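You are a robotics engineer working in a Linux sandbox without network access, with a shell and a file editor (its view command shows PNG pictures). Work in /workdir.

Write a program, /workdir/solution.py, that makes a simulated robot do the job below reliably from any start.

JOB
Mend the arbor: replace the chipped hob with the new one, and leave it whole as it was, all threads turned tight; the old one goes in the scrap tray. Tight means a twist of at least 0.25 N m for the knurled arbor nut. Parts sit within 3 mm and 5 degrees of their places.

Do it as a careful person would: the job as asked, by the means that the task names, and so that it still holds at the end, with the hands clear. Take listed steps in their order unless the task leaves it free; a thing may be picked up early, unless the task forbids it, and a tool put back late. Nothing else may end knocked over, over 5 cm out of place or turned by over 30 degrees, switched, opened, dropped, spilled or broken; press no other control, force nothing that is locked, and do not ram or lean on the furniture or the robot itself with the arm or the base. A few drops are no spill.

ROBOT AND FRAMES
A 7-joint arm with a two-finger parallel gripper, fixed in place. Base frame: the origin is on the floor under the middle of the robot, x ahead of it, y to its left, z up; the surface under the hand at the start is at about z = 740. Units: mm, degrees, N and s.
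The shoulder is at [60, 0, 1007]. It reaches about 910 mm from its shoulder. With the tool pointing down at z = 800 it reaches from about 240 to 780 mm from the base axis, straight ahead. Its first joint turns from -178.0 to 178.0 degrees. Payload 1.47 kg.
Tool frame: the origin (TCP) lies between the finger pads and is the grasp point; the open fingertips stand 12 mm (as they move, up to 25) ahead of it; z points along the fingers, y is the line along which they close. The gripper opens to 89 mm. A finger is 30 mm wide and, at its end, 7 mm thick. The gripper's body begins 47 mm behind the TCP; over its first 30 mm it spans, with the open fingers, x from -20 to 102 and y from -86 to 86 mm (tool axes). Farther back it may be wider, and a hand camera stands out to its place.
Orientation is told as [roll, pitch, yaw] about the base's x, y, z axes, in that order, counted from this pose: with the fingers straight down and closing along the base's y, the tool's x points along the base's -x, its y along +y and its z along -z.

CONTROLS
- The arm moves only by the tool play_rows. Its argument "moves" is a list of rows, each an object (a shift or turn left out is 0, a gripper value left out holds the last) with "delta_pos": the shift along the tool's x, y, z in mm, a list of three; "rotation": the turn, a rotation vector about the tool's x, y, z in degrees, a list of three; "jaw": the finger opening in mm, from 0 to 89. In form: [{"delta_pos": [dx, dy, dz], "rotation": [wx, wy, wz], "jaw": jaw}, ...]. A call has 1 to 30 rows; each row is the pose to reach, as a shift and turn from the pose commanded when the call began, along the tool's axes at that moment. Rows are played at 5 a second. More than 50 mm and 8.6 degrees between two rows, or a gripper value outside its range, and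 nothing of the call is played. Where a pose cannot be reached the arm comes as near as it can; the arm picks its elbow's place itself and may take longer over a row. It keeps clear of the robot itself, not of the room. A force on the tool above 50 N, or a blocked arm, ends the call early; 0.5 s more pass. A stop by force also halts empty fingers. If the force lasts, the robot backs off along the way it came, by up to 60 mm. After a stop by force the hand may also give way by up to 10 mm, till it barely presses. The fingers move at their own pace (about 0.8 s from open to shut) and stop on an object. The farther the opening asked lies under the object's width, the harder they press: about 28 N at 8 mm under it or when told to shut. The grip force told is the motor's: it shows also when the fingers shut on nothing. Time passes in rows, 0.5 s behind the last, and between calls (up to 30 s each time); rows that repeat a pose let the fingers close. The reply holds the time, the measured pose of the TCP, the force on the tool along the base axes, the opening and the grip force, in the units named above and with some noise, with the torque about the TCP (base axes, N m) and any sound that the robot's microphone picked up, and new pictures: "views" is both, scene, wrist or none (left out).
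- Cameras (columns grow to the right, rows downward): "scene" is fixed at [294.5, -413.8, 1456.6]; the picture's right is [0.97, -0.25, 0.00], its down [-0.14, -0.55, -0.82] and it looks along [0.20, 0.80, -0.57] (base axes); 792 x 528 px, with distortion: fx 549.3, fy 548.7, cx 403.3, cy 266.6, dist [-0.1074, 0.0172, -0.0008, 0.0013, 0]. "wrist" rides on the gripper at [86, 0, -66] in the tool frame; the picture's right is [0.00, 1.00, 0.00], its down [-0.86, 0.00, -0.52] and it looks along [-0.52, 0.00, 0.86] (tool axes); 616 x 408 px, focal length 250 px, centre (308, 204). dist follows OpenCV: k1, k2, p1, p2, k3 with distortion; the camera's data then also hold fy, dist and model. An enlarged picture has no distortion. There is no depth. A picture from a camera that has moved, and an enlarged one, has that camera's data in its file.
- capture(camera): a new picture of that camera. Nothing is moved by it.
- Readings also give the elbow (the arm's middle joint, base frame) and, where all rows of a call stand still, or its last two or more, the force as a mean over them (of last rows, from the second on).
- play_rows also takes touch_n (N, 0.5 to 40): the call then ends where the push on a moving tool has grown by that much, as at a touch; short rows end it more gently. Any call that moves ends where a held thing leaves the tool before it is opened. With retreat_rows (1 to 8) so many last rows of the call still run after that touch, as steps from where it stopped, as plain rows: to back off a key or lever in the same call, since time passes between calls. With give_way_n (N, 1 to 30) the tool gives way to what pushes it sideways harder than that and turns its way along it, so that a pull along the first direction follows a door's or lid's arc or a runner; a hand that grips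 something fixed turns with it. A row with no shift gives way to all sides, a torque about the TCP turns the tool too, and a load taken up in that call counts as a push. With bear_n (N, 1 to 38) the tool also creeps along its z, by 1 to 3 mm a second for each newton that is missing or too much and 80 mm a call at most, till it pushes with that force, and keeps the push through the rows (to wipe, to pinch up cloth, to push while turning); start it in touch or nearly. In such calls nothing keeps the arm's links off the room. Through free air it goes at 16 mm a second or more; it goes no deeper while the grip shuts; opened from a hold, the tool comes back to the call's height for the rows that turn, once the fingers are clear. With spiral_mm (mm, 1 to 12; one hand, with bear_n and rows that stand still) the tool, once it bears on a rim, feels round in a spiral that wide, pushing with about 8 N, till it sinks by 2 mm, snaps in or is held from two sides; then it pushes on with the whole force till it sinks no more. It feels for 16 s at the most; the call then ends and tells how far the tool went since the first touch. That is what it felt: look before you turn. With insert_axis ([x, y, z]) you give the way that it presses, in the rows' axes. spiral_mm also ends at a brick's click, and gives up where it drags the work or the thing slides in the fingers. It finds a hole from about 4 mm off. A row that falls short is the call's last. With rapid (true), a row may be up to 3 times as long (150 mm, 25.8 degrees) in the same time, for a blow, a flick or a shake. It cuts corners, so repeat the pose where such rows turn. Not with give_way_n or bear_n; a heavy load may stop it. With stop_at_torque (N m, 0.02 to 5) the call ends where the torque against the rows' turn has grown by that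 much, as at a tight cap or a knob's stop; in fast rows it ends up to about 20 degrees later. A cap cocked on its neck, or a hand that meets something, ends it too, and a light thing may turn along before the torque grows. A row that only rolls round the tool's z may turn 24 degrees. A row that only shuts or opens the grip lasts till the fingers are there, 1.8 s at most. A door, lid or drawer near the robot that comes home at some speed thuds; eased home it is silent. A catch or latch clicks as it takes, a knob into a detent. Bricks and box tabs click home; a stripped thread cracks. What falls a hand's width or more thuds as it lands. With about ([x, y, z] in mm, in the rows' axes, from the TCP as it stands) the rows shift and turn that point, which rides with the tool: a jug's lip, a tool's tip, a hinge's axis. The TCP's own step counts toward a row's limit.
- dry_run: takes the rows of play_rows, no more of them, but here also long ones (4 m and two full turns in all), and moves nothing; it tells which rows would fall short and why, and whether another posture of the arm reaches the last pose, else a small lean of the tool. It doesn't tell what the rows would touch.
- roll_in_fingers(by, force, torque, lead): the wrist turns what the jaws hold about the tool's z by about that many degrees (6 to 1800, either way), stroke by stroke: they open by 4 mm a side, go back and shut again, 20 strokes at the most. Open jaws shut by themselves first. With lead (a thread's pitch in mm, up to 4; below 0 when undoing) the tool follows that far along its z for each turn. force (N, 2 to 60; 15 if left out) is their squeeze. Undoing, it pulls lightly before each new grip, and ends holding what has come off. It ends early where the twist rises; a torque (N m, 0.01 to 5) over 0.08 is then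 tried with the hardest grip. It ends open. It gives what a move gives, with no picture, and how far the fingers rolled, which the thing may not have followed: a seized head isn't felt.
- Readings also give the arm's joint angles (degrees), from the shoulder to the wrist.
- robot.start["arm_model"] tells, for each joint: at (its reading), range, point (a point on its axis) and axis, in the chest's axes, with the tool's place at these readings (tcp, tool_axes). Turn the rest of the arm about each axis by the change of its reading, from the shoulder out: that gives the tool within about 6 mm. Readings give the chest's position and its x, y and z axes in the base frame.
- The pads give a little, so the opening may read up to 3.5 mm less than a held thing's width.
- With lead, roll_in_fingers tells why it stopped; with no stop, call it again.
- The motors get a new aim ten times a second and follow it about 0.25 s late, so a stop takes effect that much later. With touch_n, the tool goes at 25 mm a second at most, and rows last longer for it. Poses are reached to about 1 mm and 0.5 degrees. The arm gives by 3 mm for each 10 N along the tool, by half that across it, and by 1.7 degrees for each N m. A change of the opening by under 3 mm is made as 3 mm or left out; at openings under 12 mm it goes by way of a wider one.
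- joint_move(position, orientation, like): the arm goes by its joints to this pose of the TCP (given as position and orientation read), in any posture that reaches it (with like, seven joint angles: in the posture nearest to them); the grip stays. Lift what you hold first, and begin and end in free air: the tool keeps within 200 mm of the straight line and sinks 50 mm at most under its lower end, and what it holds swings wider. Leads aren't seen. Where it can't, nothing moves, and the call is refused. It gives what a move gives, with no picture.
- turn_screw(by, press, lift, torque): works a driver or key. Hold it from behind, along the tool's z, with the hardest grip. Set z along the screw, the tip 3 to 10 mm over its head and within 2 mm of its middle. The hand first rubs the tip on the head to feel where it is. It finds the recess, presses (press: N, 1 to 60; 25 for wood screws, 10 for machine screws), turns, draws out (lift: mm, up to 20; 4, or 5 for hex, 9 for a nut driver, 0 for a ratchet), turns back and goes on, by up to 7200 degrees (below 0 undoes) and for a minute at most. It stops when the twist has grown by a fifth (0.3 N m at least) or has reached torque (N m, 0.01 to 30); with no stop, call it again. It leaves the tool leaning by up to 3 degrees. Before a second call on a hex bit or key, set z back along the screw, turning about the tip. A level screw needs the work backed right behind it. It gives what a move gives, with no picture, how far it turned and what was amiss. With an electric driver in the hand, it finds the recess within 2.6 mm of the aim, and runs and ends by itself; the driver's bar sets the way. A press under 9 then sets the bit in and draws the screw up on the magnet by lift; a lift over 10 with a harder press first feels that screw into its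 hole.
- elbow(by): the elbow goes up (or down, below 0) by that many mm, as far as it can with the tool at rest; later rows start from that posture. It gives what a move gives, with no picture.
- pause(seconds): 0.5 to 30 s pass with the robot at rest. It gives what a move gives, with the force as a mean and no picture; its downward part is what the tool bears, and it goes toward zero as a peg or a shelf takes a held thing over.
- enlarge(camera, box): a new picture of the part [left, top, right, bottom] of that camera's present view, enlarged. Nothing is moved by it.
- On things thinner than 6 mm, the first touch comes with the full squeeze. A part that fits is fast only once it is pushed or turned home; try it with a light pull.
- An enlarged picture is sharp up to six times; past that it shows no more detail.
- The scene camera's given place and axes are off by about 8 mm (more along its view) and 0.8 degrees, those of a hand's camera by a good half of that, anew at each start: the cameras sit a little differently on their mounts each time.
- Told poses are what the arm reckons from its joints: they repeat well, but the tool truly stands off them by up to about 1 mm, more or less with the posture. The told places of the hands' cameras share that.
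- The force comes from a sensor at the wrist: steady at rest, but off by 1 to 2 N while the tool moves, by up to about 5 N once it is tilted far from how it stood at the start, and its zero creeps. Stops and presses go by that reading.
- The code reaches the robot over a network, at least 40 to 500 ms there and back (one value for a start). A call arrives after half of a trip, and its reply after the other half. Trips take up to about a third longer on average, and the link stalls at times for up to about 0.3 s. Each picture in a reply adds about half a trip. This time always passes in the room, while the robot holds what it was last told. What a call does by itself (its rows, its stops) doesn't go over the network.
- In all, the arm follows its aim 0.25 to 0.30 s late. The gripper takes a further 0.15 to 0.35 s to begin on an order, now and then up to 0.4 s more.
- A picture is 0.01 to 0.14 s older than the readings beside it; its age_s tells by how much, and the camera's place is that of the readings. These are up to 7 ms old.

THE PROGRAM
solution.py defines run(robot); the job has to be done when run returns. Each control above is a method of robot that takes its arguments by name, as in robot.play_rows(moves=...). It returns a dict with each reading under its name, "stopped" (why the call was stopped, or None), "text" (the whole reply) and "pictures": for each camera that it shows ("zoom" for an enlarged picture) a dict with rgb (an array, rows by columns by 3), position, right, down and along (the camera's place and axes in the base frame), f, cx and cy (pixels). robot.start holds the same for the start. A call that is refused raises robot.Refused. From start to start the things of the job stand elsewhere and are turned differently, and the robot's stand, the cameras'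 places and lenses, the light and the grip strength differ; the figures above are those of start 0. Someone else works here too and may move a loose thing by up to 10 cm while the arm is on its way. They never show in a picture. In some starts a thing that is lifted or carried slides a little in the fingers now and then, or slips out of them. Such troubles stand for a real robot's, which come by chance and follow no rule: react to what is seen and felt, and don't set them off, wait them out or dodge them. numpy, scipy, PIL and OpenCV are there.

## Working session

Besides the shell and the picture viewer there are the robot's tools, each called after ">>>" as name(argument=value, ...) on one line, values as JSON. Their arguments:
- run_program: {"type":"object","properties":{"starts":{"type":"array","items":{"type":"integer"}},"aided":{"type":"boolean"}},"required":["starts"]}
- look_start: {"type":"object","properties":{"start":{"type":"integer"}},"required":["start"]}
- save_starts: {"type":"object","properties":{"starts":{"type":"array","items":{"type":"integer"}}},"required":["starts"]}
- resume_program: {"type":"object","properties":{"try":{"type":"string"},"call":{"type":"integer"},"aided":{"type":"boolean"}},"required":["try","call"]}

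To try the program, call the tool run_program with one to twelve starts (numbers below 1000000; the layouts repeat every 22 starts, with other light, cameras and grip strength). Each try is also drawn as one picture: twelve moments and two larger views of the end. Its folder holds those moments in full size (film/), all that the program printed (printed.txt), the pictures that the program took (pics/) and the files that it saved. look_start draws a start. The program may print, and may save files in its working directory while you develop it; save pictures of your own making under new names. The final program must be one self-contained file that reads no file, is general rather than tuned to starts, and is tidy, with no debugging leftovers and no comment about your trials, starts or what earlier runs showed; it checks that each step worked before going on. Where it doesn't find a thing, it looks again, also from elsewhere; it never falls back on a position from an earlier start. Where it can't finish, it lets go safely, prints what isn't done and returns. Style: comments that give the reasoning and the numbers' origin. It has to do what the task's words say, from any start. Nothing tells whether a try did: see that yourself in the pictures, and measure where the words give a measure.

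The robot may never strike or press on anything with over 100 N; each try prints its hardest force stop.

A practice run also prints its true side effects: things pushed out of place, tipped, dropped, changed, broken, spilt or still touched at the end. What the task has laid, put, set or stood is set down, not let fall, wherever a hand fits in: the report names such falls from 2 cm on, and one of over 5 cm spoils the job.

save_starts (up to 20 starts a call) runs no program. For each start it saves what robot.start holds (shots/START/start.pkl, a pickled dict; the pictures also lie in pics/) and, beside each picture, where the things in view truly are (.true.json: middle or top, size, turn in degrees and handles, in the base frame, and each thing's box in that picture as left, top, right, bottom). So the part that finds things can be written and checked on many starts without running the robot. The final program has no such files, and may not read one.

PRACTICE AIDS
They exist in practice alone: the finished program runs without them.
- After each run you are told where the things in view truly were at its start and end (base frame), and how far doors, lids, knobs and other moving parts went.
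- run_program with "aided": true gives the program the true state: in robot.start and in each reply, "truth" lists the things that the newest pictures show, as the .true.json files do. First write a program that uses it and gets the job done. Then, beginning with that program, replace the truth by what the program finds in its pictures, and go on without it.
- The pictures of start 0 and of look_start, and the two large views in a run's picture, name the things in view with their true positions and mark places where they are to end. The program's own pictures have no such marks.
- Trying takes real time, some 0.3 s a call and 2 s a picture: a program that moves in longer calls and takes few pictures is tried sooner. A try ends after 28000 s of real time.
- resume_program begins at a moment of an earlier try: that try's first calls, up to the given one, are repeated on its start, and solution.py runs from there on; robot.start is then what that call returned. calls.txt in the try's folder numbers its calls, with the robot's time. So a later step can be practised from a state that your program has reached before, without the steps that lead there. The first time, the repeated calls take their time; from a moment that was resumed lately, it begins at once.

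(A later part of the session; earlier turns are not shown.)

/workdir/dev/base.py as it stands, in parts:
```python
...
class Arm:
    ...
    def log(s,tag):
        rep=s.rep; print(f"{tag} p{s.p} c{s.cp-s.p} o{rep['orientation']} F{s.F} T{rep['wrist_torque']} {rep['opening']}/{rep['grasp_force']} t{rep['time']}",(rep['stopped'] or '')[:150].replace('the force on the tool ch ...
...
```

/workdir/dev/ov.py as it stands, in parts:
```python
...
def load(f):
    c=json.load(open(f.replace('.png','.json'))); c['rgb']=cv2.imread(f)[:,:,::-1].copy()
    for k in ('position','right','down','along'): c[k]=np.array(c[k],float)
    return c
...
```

```bash
cd /workdir; d=$(ls -d runs/*start0 | tail -1); cat $d/printed.txt | cut -c1-200; ls $d
```

```text
at nut p[616.5 318.8 952.4] c[-0.2 -1.  -1. ] o[-0.2, 0.0, -150.3] F[ 0.1 -0.1 -0.1] T[0.01, 0.01, 0.0] 56.0/0.1 t25.7 
[38.4, 36.6, -13.4, 68.9, 8.4, 75.4, -4.3]
wind p[615.6 319.3 951.7] c[ 0.7 -1.5 -0.3] o[0.2, -0.1, 49.9] F[0.5 0.  0.4] T[-0.01, 0.07, 0.02] 56.0/0.1 t27.9 
grip p[615.7 318.5 951.6] c[ 0.6 -0.7 -0.2] o[0.2, 0.0, 50.0] F[ 0.1 -0.2 -0. ] T[0.05, -0.11, -0.01] 37.9/26.5 t29.3 
r p[615.7 318.5 951.6] c[ 0.6 -0.7 -0.2] o[0.2, 0.0, 52.7] F[1.2 0.2 0. ] T[0.14, 0.14, -0.13] 37.9/26.5 t30.6 
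r p[615.7 318.6 951.7] c[ 0.6 -0.8 -0.3] o[0.2, 0.0, 55.6] F[ 0.4 -0.3  0.1] T[0.11, 0.22, -0.09] 37.9/26.7 t31.8 
r p[615.6 318.6 951.7] c[ 0.7 -0.8 -0.3] o[0.2, 0.0, 61.9] F[1.5 0.  0. ] T[0.12, 0.02, -0.1] 37.9/26.3 t33.0 
r p[615.5 318.7 951.7] c[ 0.8 -0.9 -0.3] o[0.2, 0.1, 73.9] F[-4.1 -0.9  1.3] T[-0.07, 0.12, 0.0] 37.9/26.9 t34.3 
undo p[616.2 318.1 953. ] c[ 0.1 -0.3 -0.3] o[-0.1, 0.0, 9.8] F[-0.6 -0.4 -0.1] T[0.05, -0.01, -0.03] 37.9/26.6 t37.5 
pull p[616.2 318.1 953. ] c[ 0.1 -0.3  1.7] o[-0.1, 0.0, 9.7] F[ 0.3  0.4 -3.8] T[0.2, -0.04, 0.0] 37.9/26.2 t38.8 
back p[616.3 318.6 952.8] c[ 0.  -0.8 -0.1] o[0.3, 0.1, 50.1] F[-1.2  0.   0.2] T[0.07, 0.15, 0.03] 37.2/23.6 t45.1 
undo p[615.  317.9 953.9] c[ 1.3 -0.1  0.1] o[0.0, 0.0, 10.0] F[-5.  -2.4  0.7] T[0.03, 0.01, -0.02] 36.8/27.5 t48.5 
pull p[615.  317.9 953.9] c[ 1.3 -0.1  2.1] o[0.0, 0.1, 10.1] F[-4.  -1.8 -1.8] T[0.09, -0.06, -0.02] 36.8/27.7 t49.7 
over p[447.7 233.9 871.7] c[0. 0. 0.] o[0.0, 0.3, -150.1] F[-0.1 -0.3  1.3] T[0.08, -0.09, 0.01] 26.5/0.2 t56.3 stopped in row 5: the force on the tool passed its limit at 63 N (the readings are from 
set p[448.1 234.1 871.4] c[0. 0. 0.] o[0.0, 0.5, -150.1] F[-0.2 -0.1  0.6] T[0.02, -0.05, 0.02] 26.5/0.1 t57.4 stopped in row 2: touch
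grip medium spacing ring p[615.5 317.9 936.5] c[ 0.9  0.1 -0.2] o[0.0, 0.0, -150.0] F[-0.2  0.   0.1] T[-0.01, -0.03, 0.0] 26.5/0.1 t70.3 
lift p[615.5 318.  970.5] c[0.5 0.  0. ] o[0.0, 0.1, -150.0] F[-0.3 -0.2 -0.3] T[0.02, -0.03, 0.01] 26.5/0.0 t72.0 
over p[406.1 301.3 777.9] c[0.3 0.5 0.6] o[-0.1, -0.2, -150.1] F[-0.1  0.4 -0.3] T[-0.06, -0.03, 0.01] 26.5/0.2 t75.6 
set p[405.8 302.  765. ] c[0. 0. 0.] o[0.0, -0.1, -150.1] F[-0.1  0.   0.4] T[-0.01, -0.02, 0.01] 26.5/0.0 t77.6 stopped in row 6: touch
grip running bush p[616.3 318.2 908.9] c[-0.5  0.7  0.1] o[-0.1, 0.1, -150.3] F[-0.  -0.1 -0. ] T[0.02, 0.01, 0.01] 38.4/0.0 t91.1 
lift p[615.9 316.7 973.4] c[ 0.1  1.3 -0.4] o[-0.1, 0.1, -150.3] F[ 0.2  0.1 -0.2] T[-0.03, 0.03, 0.01] 38.4/0.1 t93.6 
over p[328.5 257.2 780.7] c[-0.2 -0.1  0.3] o[-0.1, -0.1, -150.3] F[-0.2  0.   0.2] T[0.0, -0.04, 0.02] 38.4/0.0 t97.6 
set p[328.4 257.2 764.4] c[0. 0. 0.] o[-0.1, 0.1, -150.3] F[0.  0.  0.9] T[0.0, -0.01, 0.01] 38.4/0.0 t99.8 stopped in row 6: touch
grip long spacing ring p[615.4 318.1 893.2] c[0.4 0.3 0.5] o[0.3, -0.2, -150.3] F[-0.2 -0.3 -0. ] T[0.03, -0.02, 0.01] 26.5/0.1 t113.2 
lift p[615.9 317.3 979. ] c[0.1 0.7 0.5] o[0.3, -0.2, -150.3] F[-0.1  0.  -0.2] T[-0.01, -0.02, 0.0] 26.5/0.1 t116.0 
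over p[368.  187.3 787.7] c[-0.   0.4 -0.2] o[0.0, -0.2, -150.3] F[-0.1 -0.1  0.1] T[0.02, -0.03, 0.01] 26.5/0.0 t120.0 
set p[367.7 187.3 770.4] c[0.3 0.4 0.1] o[0.0, -0.2, -150.3] F[-0.2 -0.1  0. ] T[0.01, -0.03, 0.01] 26.5/0.0 t121.9 
[42.5, 13.8, -14.9, 125.2, -11.9, -6.5, 15.0]
grip old p[628.2 328.3 913.2] c[-2.3  0.4 -4. ] o[-0.5, 49.4, -152.3] F[0.3 0.2 0.4] T[-0.06, 0.05, -0.02] 43.3/0.1 t137.8 
lift p[612.8 314.6 981.5] c[-0.1  1.7 -3.2] o[-0.5, 49.6, -152.3] F[-0.3  0.3  0. ] T[-0.04, -0.02, -0.04] 43.3/0.0 t140.0 
over p[596.4  90.9 785.4] c[-7.1 -2.5  3.9] o[-1.7, 50.2, -171.6] F[-0.2  0.2  0. ] T[-0.04, -0.01, -0.02] 43.3/0.1 t144.8 
[151.1, -44.3, -135.2, 141.0, 20.4, -50.2, -37.6]
set p[597.2  90.6 771. ] c[0. 0. 0.] o[-1.6, 50.2, -171.6] F[-0.3  0.1  0.7] T[-0.05, -0.02, -0.02] 43.3/0.6 t146.8 stopped in row 6: touch
[75.2, -4.5, -58.4, 144.0, 31.6, -14.3, -28.3]
      T hob ([450.0, 509.0, 772.0], -128.0, 0)
      T hob ([450.0, 509.0, 772.0], -128.0, 0)
grip new p[450.1 508.4 788. ] c[-0.5 -0.5  1. ] o[0.0, 0.3, -92.4] F[-0.6  0.   0.1] T[-0.02, 0.07, 0.0] 53.2/26.5 t165.3 
lift p[450.5 508.7 898. ] c[-0.9 -0.8  2. ] o[0.0, 0.2, -92.4] F[-0.2 -0.3 -3.3] T[0.04, -0.05, 0.0] 53.2/25.6 t166.7 
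      T hob ([451.0, 509.0, 882.0], -128.0, 0)
over p[374.2 399.1 787.4] c[-0.1 -0.6  0.6] o[0.1, 0.0, -128.3] F[-0.3  0.1 -3.9] T[-0.02, -0.05, 0.01] 53.2/25.6 t170.3 
set p[375.2 399.4 776. ] c[0. 0. 0.] o[0.1, 0.0, -128.3] F[-0.7  0.3 -2.9] T[0.02, -0.07, 0.02] 53.2/26.8 t172.1 stopped in row 5: touch
      T hob ([376.0, 399.0, 760.0], -164.0, 0)
[62.6, 33.2, -12.6, 148.7, -5.9, -49.7, 8.9]
grip new p[373.5 396.7 773.5] c[ 1.  -0.4 -0.1] o[0.1, 48.1, -127.9] F[-0.3  0.2  0.3] T[-0.1, 0.04, -0.02] 53.2/27.5 t182.1 
lift p[373.8 396.1 984.7] c[0.7 0.2 0.3] o[0.2, 48.0, -127.8] F[ 0.2 -0.1 -3.9] T[-0.01, 0.01, 0.02] 53.2/27.3 t183.9 
hover hob p[614.1 315.8 977.9] c[ 0.2  0.1 -0.6] o[-0.3, 48.1, -148.4] F[-0.2  0.  -3.9] T[-0.03, -0.01, -0.02] 53.2/27.8 t188.3 
      T hob ([617.0, 317.0, 964.0], 176.0, 0)
down p[577.3 302.1 907.2] c[0. 0. 0.] o[-5.4, 39.2, -147.8] F[5.9 0.5 6.9] T[-0.21, 0.46, 0.12] 53.2/28.0 t192.4 stopped in row 13: touch
   bottom 873.8543469682057
      T hob ([565.0, 307.0, 878.0], -180.0, 11)
wig0 p[567.8 306.5 895.9] c[ 9.5 -4.4  9.8] o[-5.3, 38.9, -147.2] F[-0.2  0.  -3.7] T[-0.03, -0.01, -0.01] 53.2/27.3 t193.7 
wig-2 p[566.3 308.2 895.5] c[10.5 -4.7 10.2] o[-5.6, 39.1, -149.2] F[-0.1  0.1 -3.8] T[-0.04, -0.01, -0.02] 53.2/27.7 t194.7 
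down p[566.4 307.3 837.5] c[10.4 -3.8 10.8] o[-5.6, 39.1, -149.2] F[-0.2  0.2 -3.8] T[-0.04, -0.01, -0.02] 53.2/27.4 t197.8 
   bottom 804.1543469682057
open p[566.8 307.6 838.5] c[10.  -4.1  9.8] o[-5.6, 39.1, -149.2] F[-0.1  0.1 -1.2] T[0.01, -0.03, 0.0] 72.4/0.1 t199.0 
      T hob ([505.0, 306.0, 769.0], 9.0, 142)
      T long spacing ring ([424.0, 225.0, 869.0], 173.0, 0)
grip long spacing ring p[422.9 224.1 891.4] c[3.1 3.8 4.7] o[0.2, -0.1, -150.1] F[-5.9 -4.4 -4.5] T[0.18, -0.22, -0.02] 25.6/0.1 t209.0 
lift p[427.2 227.2 980.6] c[-1.2  0.7  0.9] o[0.2, 0.2, -150.0] F[-0.5  0.1 -0.5] T[-0.02, -0.07, 0.01] 25.6/0.0 t210.0 
hover long spacing ring p[616.3 320.  979.5] c[-1.7  0.7  4.4] o[-0.1, 0.3, -152.2] F[-0.3  0.  -0.1] T[-0.02, -0.05, 0.0] 25.6/0.0 t214.2 
      T long spacing ring ([465.0, 246.0, 869.0], 172.0, 0)
down p[614.8 319.8 885.9] c[-0.2  0.9  4.6] o[-0.1, 0.3, -152.2] F[ 0.1 -0.1 -0.1] T[0.01, -0.01, 0.0] 25.6/0.1 t219.1 
   bottom 850.4
open p[614.6 319.6 886.3] c[-0.   1.1  4.2] o[-0.1, 0.3, -152.2] F[-0.2  0.1  0. ] T[-0.01, -0.04, 0.01] 55.6/0.1 t220.3 
      T long spacing ring ([465.0, 246.0, 869.0], 172.0, 0)
      T running bush ([465.0, 246.0, 895.0], 172.0, 0)
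grip running bush p[477.5 245.5 932.2] c[ -7.2   7.5 -10.2] o[1.9, 2.3, -150.8] F[ -1.9 -11.7  17. ] T[-0.56, -0.52, -0.37] 41.2/8.4 t231.2 
lift p[471.7 253.4 973.3] c[-1.4 -0.4  1.7] o[0.7, 1.3, -149.5] F[-0.5  0.3 -0.2] T[-0.06, -0.07, 0.01] 37.9/0.1 t232.3 
hover running bush p[617.6 319.6 973.1] c[-2.   0.3  4.9] o[0.0, -0.1, -154.3] F[-0.2 -0.1 -0.2] T[0.0, -0.04, 0.01] 37.9/0.1 t236.2 
      T running bush None
down p[616.2 318.2 901.4] c[-0.6  1.7  4.6] o[0.0, -0.1, -154.3] F[-0.2  0.   0. ] T[-0.01, -0.05, 0.02] 37.9/0.0 t240.5 
   bottom 872.4
open p[616.  318.2 901.2] c[-0.4  1.7  4.8] o[0.0, -0.1, -154.3] F[-0.3  0.1 -0.1] T[-0.02, -0.04, 0.01] 68.0/0.2 t241.9 
      T running bush None
      T medium spacing ring None
Traceback (most recent call last):
  File "solution.py", line 147, in run
    a.go([*park[n][:2],980],RV); a.go(park[n]+UP*100,jaw=D[n]+24); t=see(n); P=np.array(t['centre'])-UP*H[n]/2
                                                                                        ~^^^^^^^^^^
TypeError: 'NoneType' object is not subscriptable
calls.txt
film
film.png
pics
printed.txt
solution.py
v_01_survey.pkl
v_02_cal0.pkl
v_03_cal1.pkl
v_04_cal2.pkl
v_05_cal3.pkl
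v_06_cal4.pkl
v_07_held_knurled.pkl
v_08_park_knurled.pkl
v_09_on_medium.pkl
v_10_held_medium.pkl
v_11_park_medium.pkl
v_12_on_running.pkl
v_13_held_running.pkl
v_14_park_running.pkl
v_15_on_long.pkl
v_16_held_long.pkl
v_17_park_long.pkl
v_18_on_old.pkl
v_19_held_old.pkl
v_20_bare.pkl
v_21_bare2.pkl
v_22_new.pkl
v_23_heldv_new.pkl
v_24_staged.pkl
v_25_hover_hob.pkl
v_26_hover_long.pkl
v_27_hover_running.pkl
```

```bash
cd /workdir; d=runs/007_start1; head -24 $d/printed.txt | cut -c1-220; grep -n "limit\|blocked" $d/printed.txt | cut -c1-260
```

```text
at nut p[ 616.6 -235.8  951.9] c[ 0.2 -0.2 -0.1] o[0.1, 0.1, 157.1] F[0.  0.1 0. ] T[-0.01, 0.0, -0.01] 56.1/0.2 t28.3 
[14.8, 38.0, -53.8, 81.7, 30.8, 75.6, -17.8]
wind p[ 616.9 -235.8  952.4] c[-0.1 -0.2 -0.6] o[0.0, -0.1, -3.1] F[-0.2  0.2  0.1] T[-0.02, -0.02, 0.0] 56.1/0.1 t30.4 
grip p[ 616.8 -236.   952.2] c[-0.   0.  -0.4] o[0.0, 0.0, -3.0] F[-0.3 -0.1  0.2] T[-0.26, -0.14, -0.08] 37.2/23.8 t31.8 
r p[ 616.8 -236.   952.2] c[-0.   0.  -0.4] o[0.0, 0.0, -0.3] F[-0.5  0.5  1.3] T[0.21, 0.07, -0.14] 37.2/24.3 t33.1 
r p[ 616.8 -236.1  952.2] c[-0.   0.1 -0.4] o[0.0, 0.0, 2.6] F[-0.5  1.   0. ] T[-0.31, -0.08, -0.17] 37.2/24.5 t34.4 
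r p[ 616.8 -236.1  952.2] c[-0.   0.1 -0.4] o[0.0, 0.0, 8.8] F[-0.9  1.2  0.1] T[-0.29, -0.11, -0.12] 37.2/24.2 t35.8 
r p[ 616.8 -236.2  952.2] c[-0.   0.2 -0.4] o[0.0, 0.0, 21.1] F[-0.9  1.   0.4] T[-0.24, -0.2, -0.04] 37.2/24.2 t37.0 
undo p[ 617.  -235.9  953.6] c[-0.2 -0.1 -0.5] o[0.0, 0.1, -43.0] F[1.1 2.  0. ] T[-0.05, -0.03, 0.02] 36.8/24.4 t40.3 
pull p[ 617.  -235.9  953.6] c[-0.2 -0.1  1.5] o[0.0, 0.2, -43.1] F[ 2.7  1.7 -2.3] T[-0.12, -0.05, -0.03] 36.8/24.1 t41.6 
over p[ 456.1 -157.4  880.8] c[0. 0. 0.] o[0.2, 0.4, 157.2] F[0.4 0.3 1.3] T[-0.04, -0.02, 0.03] 28.8/0.1 t48.2 stopped in row 4: the force on the tool passed its limit at 91 N (the readings are from after the stop); the
set p[ 456.3 -156.9  881.3] c[0. 0. 0.] o[-0.1, 0.0, 157.1] F[0.2 0.6 1.2] T[-0.09, -0.04, 0.04] 28.8/0.2 t49.3 stopped in row 2: touch
grip medium spacing ring p[ 617.  -236.1  936.2] c[ 1.  -0.1  1.1] o[0.2, 0.2, 157.0] F[-0.2  0.1  0.1] T[-0.05, -0.03, -0.01] 25.6/0.1 t61.5 
lift p[ 616.8 -235.6  969.2] c[ 0.2 -0.4  1.3] o[0.2, 0.2, 157.0] F[-0.1 -0.1  0.5] T[0.02, -0.02, -0.01] 25.6/0.0 t63.1 
over p[474.6 -80.1 777.2] c[2.6 1.1 1.3] o[0.5, -0.6, 157.1] F[-0.3  0.4  0.2] T[-0.06, -0.04, -0.01] 25.6/0.1 t66.8 
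set p[474.8 -79.5 777.2] c[0. 0. 0.] o[0.3, -0.5, 157.1] F[-0.4  0.   0.3] T[0.0, -0.05, -0.01] 25.6/0.1 t67.9 stopped in row 2: touch
grip running bush p[ 617.  -235.8  908.9] c[ 0.1  0.2 -0.8] o[0.2, -0.2, 157.0] F[-0.2  0.2  0.1] T[-0.05, -0.02, -0.01] 38.0/0.0 t81.7 
lift p[ 616.7 -235.8  974.4] c[ 0.3 -0.2 -1.4] o[0.2, -0.2, 157.0] F[-0.2 -0.2  0.3] T[0.04, -0.03, -0.01] 38.0/0.1 t84.2 
over p[394.9 -44.2 781.6] c[-0.6  0.3 -0.6] o[0.1, -0.1, 156.9] F[0.1 0.4 0.2] T[-0.06, 0.02, -0.01] 38.0/0.0 t89.0 
set p[395.1 -43.6 764.3] c[0. 0. 0.] o[0.1, 0.1, 156.9] F[-0.2 -0.1  0.5] T[0.03, 0.01, 0.0] 37.6/0.0 t91.9 stopped in row 6: touch
grip long spacing ring p[ 617.  -236.4  893.2] c[ 0.2  0.1 -0.2] o[0.0, -0.4, 156.9] F[-0.1  0.2  0.2] T[-0.01, 0.0, 0.0] 25.6/0.1 t106.0 
lift p[ 616.6 -235.2  980. ] c[ 0.4 -0.8 -0.5] o[0.0, -0.3, 156.9] F[ 0.1 -0.1  0.1] T[0.02, 0.01, 0.0] 25.6/0.1 t108.9 
over p[ 362.5 -117.2  787.3] c[ 0.6 -0.4  0.2] o[-0.1, -0.1, 157.2] F[-0.4  0.3 -0.1] T[-0.03, -0.05, 0.0] 25.6/0.1 t113.0 
set p[ 362.5 -118.3  770.5] c[0.6 0.7 0. ] o[-0.2, 0.1, 157.2] F[-0.1 -0.1  0.4] T[0.02, -0.02, 0.0] 25.6/0.0 t114.9 
11:over p[ 456.1 -157.4  880.8] c[0. 0. 0.] o[0.2, 0.4, 157.2] F[0.4 0.3 1.3] T[-0.04, -0.02, 0.03] 28.8/0.1 t48.2 stopped in row 4: the force on the tool passed its limit at 91 N (the readings are from after the stop); the commanded pose is now the measured o
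48:wig0 p[ 599.8 -232.3  930.7] c[0. 0. 0.] o[0.2, 46.4, 157.2] F[-0.5 -1.1 -1.8] T[0.14, 0.08, 0.09] 53.1/27.5 t185.3 stopped in row 2: the force on the tool passed its limit at 84 N (the readings are from after the stop); the commanded pose is now the measur
49:wig-2 p[ 573.7 -198.6  912.5] c[0. 0. 0.] o[-8.1, 36.2, 157.1] F[12.3  2.8 28. ] T[0.31, 1.94, -0.45] 53.1/27.8 t187.4 stopped in row 1: the force on the tool passed its limit at 137 N (the readings are from after the stop); the commanded pose is now the me
```

View /workdir/runs/007_start1/film.png

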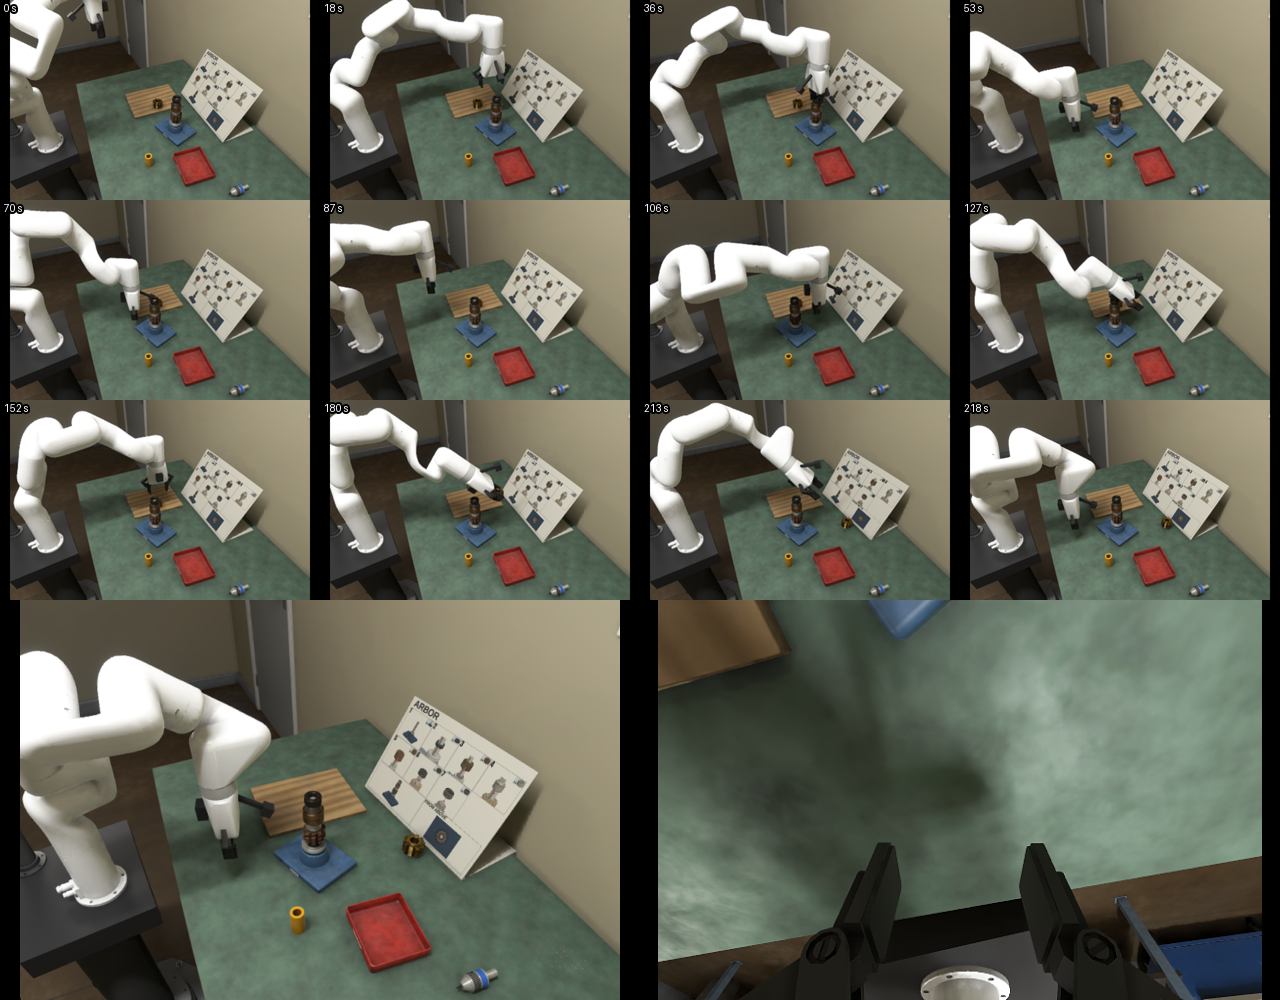

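```bash
cd /workdir; cat > /tmp/c.py <<'E'
import numpy as np, pickle, cv2
def chroma(rgb):
    im=cv2.GaussianBlur(rgb.astype(np.float32),(0,0),1.0)+4
    L=np.log(im); return L[...,0]-L[...,1], L[...,2]-L[...,1], im.mean(2)
tiles=[]
for s in [0,2,5,9,10,12,13,16,19,24,27,31]:
    st=pickle.load(open(f'/workdir/shots/{s}/start.pkl','rb'))
    for c in ('scene','wrist'):
        rgb=st['pictures'][c]['rgb']; r,b,v=chroma(rgb)
        g=(r<-0.08)&(b<0)&(v>25); r0,b0=np.median(r[g]),np.median(b[g])
        r=r-r0;b=b-b0
        out=np.zeros_like(rgb)
        green=(np.abs(r)<0.17)&(np.abs(b)<0.2)
        blue=(b>0.3)&(r<0.15); red=(r>0.85)&(b>-0.1); gold=(r>0.35)&(b<-0.4); 
        out[:]=rgb//3; out[green]=(0,160,0); out[blue]=(0,0,255); out[red]=(255,0,0); out[gold]=(255,255,0)
        print(s,c,round(float(r0),2),round(float(b0),2),round(float(np.median(v[g]))),end=' | ')
        tiles.append(cv2.resize(out,(462,306),interpolation=cv2.INTER_AREA))
M=np.vstack([np.hstack(tiles[i:i+4]) for i in range(0,24,4)])
cv2.imwrite('/workdir/pics/m.png',M[:,:,::-1])
E
python3 /tmp/c.py
```

```text
0 scene -0.21 -0.13 106 | 0 wrist -0.18 -0.14 108 | 2 scene -0.13 -0.22 92 | 2 wrist -0.1 -0.21 112 | 5 scene -0.16 -0.15 92 | 5 wrist -0.12 -0.16 105 | 9 scene -0.09 -0.23 87 | 9 wrist -0.14 -0.21 81 | 10 scene -0.08 -0.3 81 | 10 wrist -0.11 -0.2 102 | 12 scene -0.15 -0.19 97 | 12 wrist -0.14 -0.17 81 | 13 scene -0.15 -0.2 110 | 13 wrist -0.14 -0.19 120 | 16 scene -0.15 -0.22 73 | 16 wrist -0.15 -0.21 85 | 19 scene -0.18 -0.21 80 | 19 wrist -0.15 -0.22 106 | 24 scene -0.14 -0.19 85 | 24 wrist -0.11 -0.21 101 | 27 scene -0.14 -0.19 96 | 27 wrist -0.15 -0.17 103 | 31 scene -0.17 -0.14 101 | 31 wrist -0.21 -0.13 93 | 
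```

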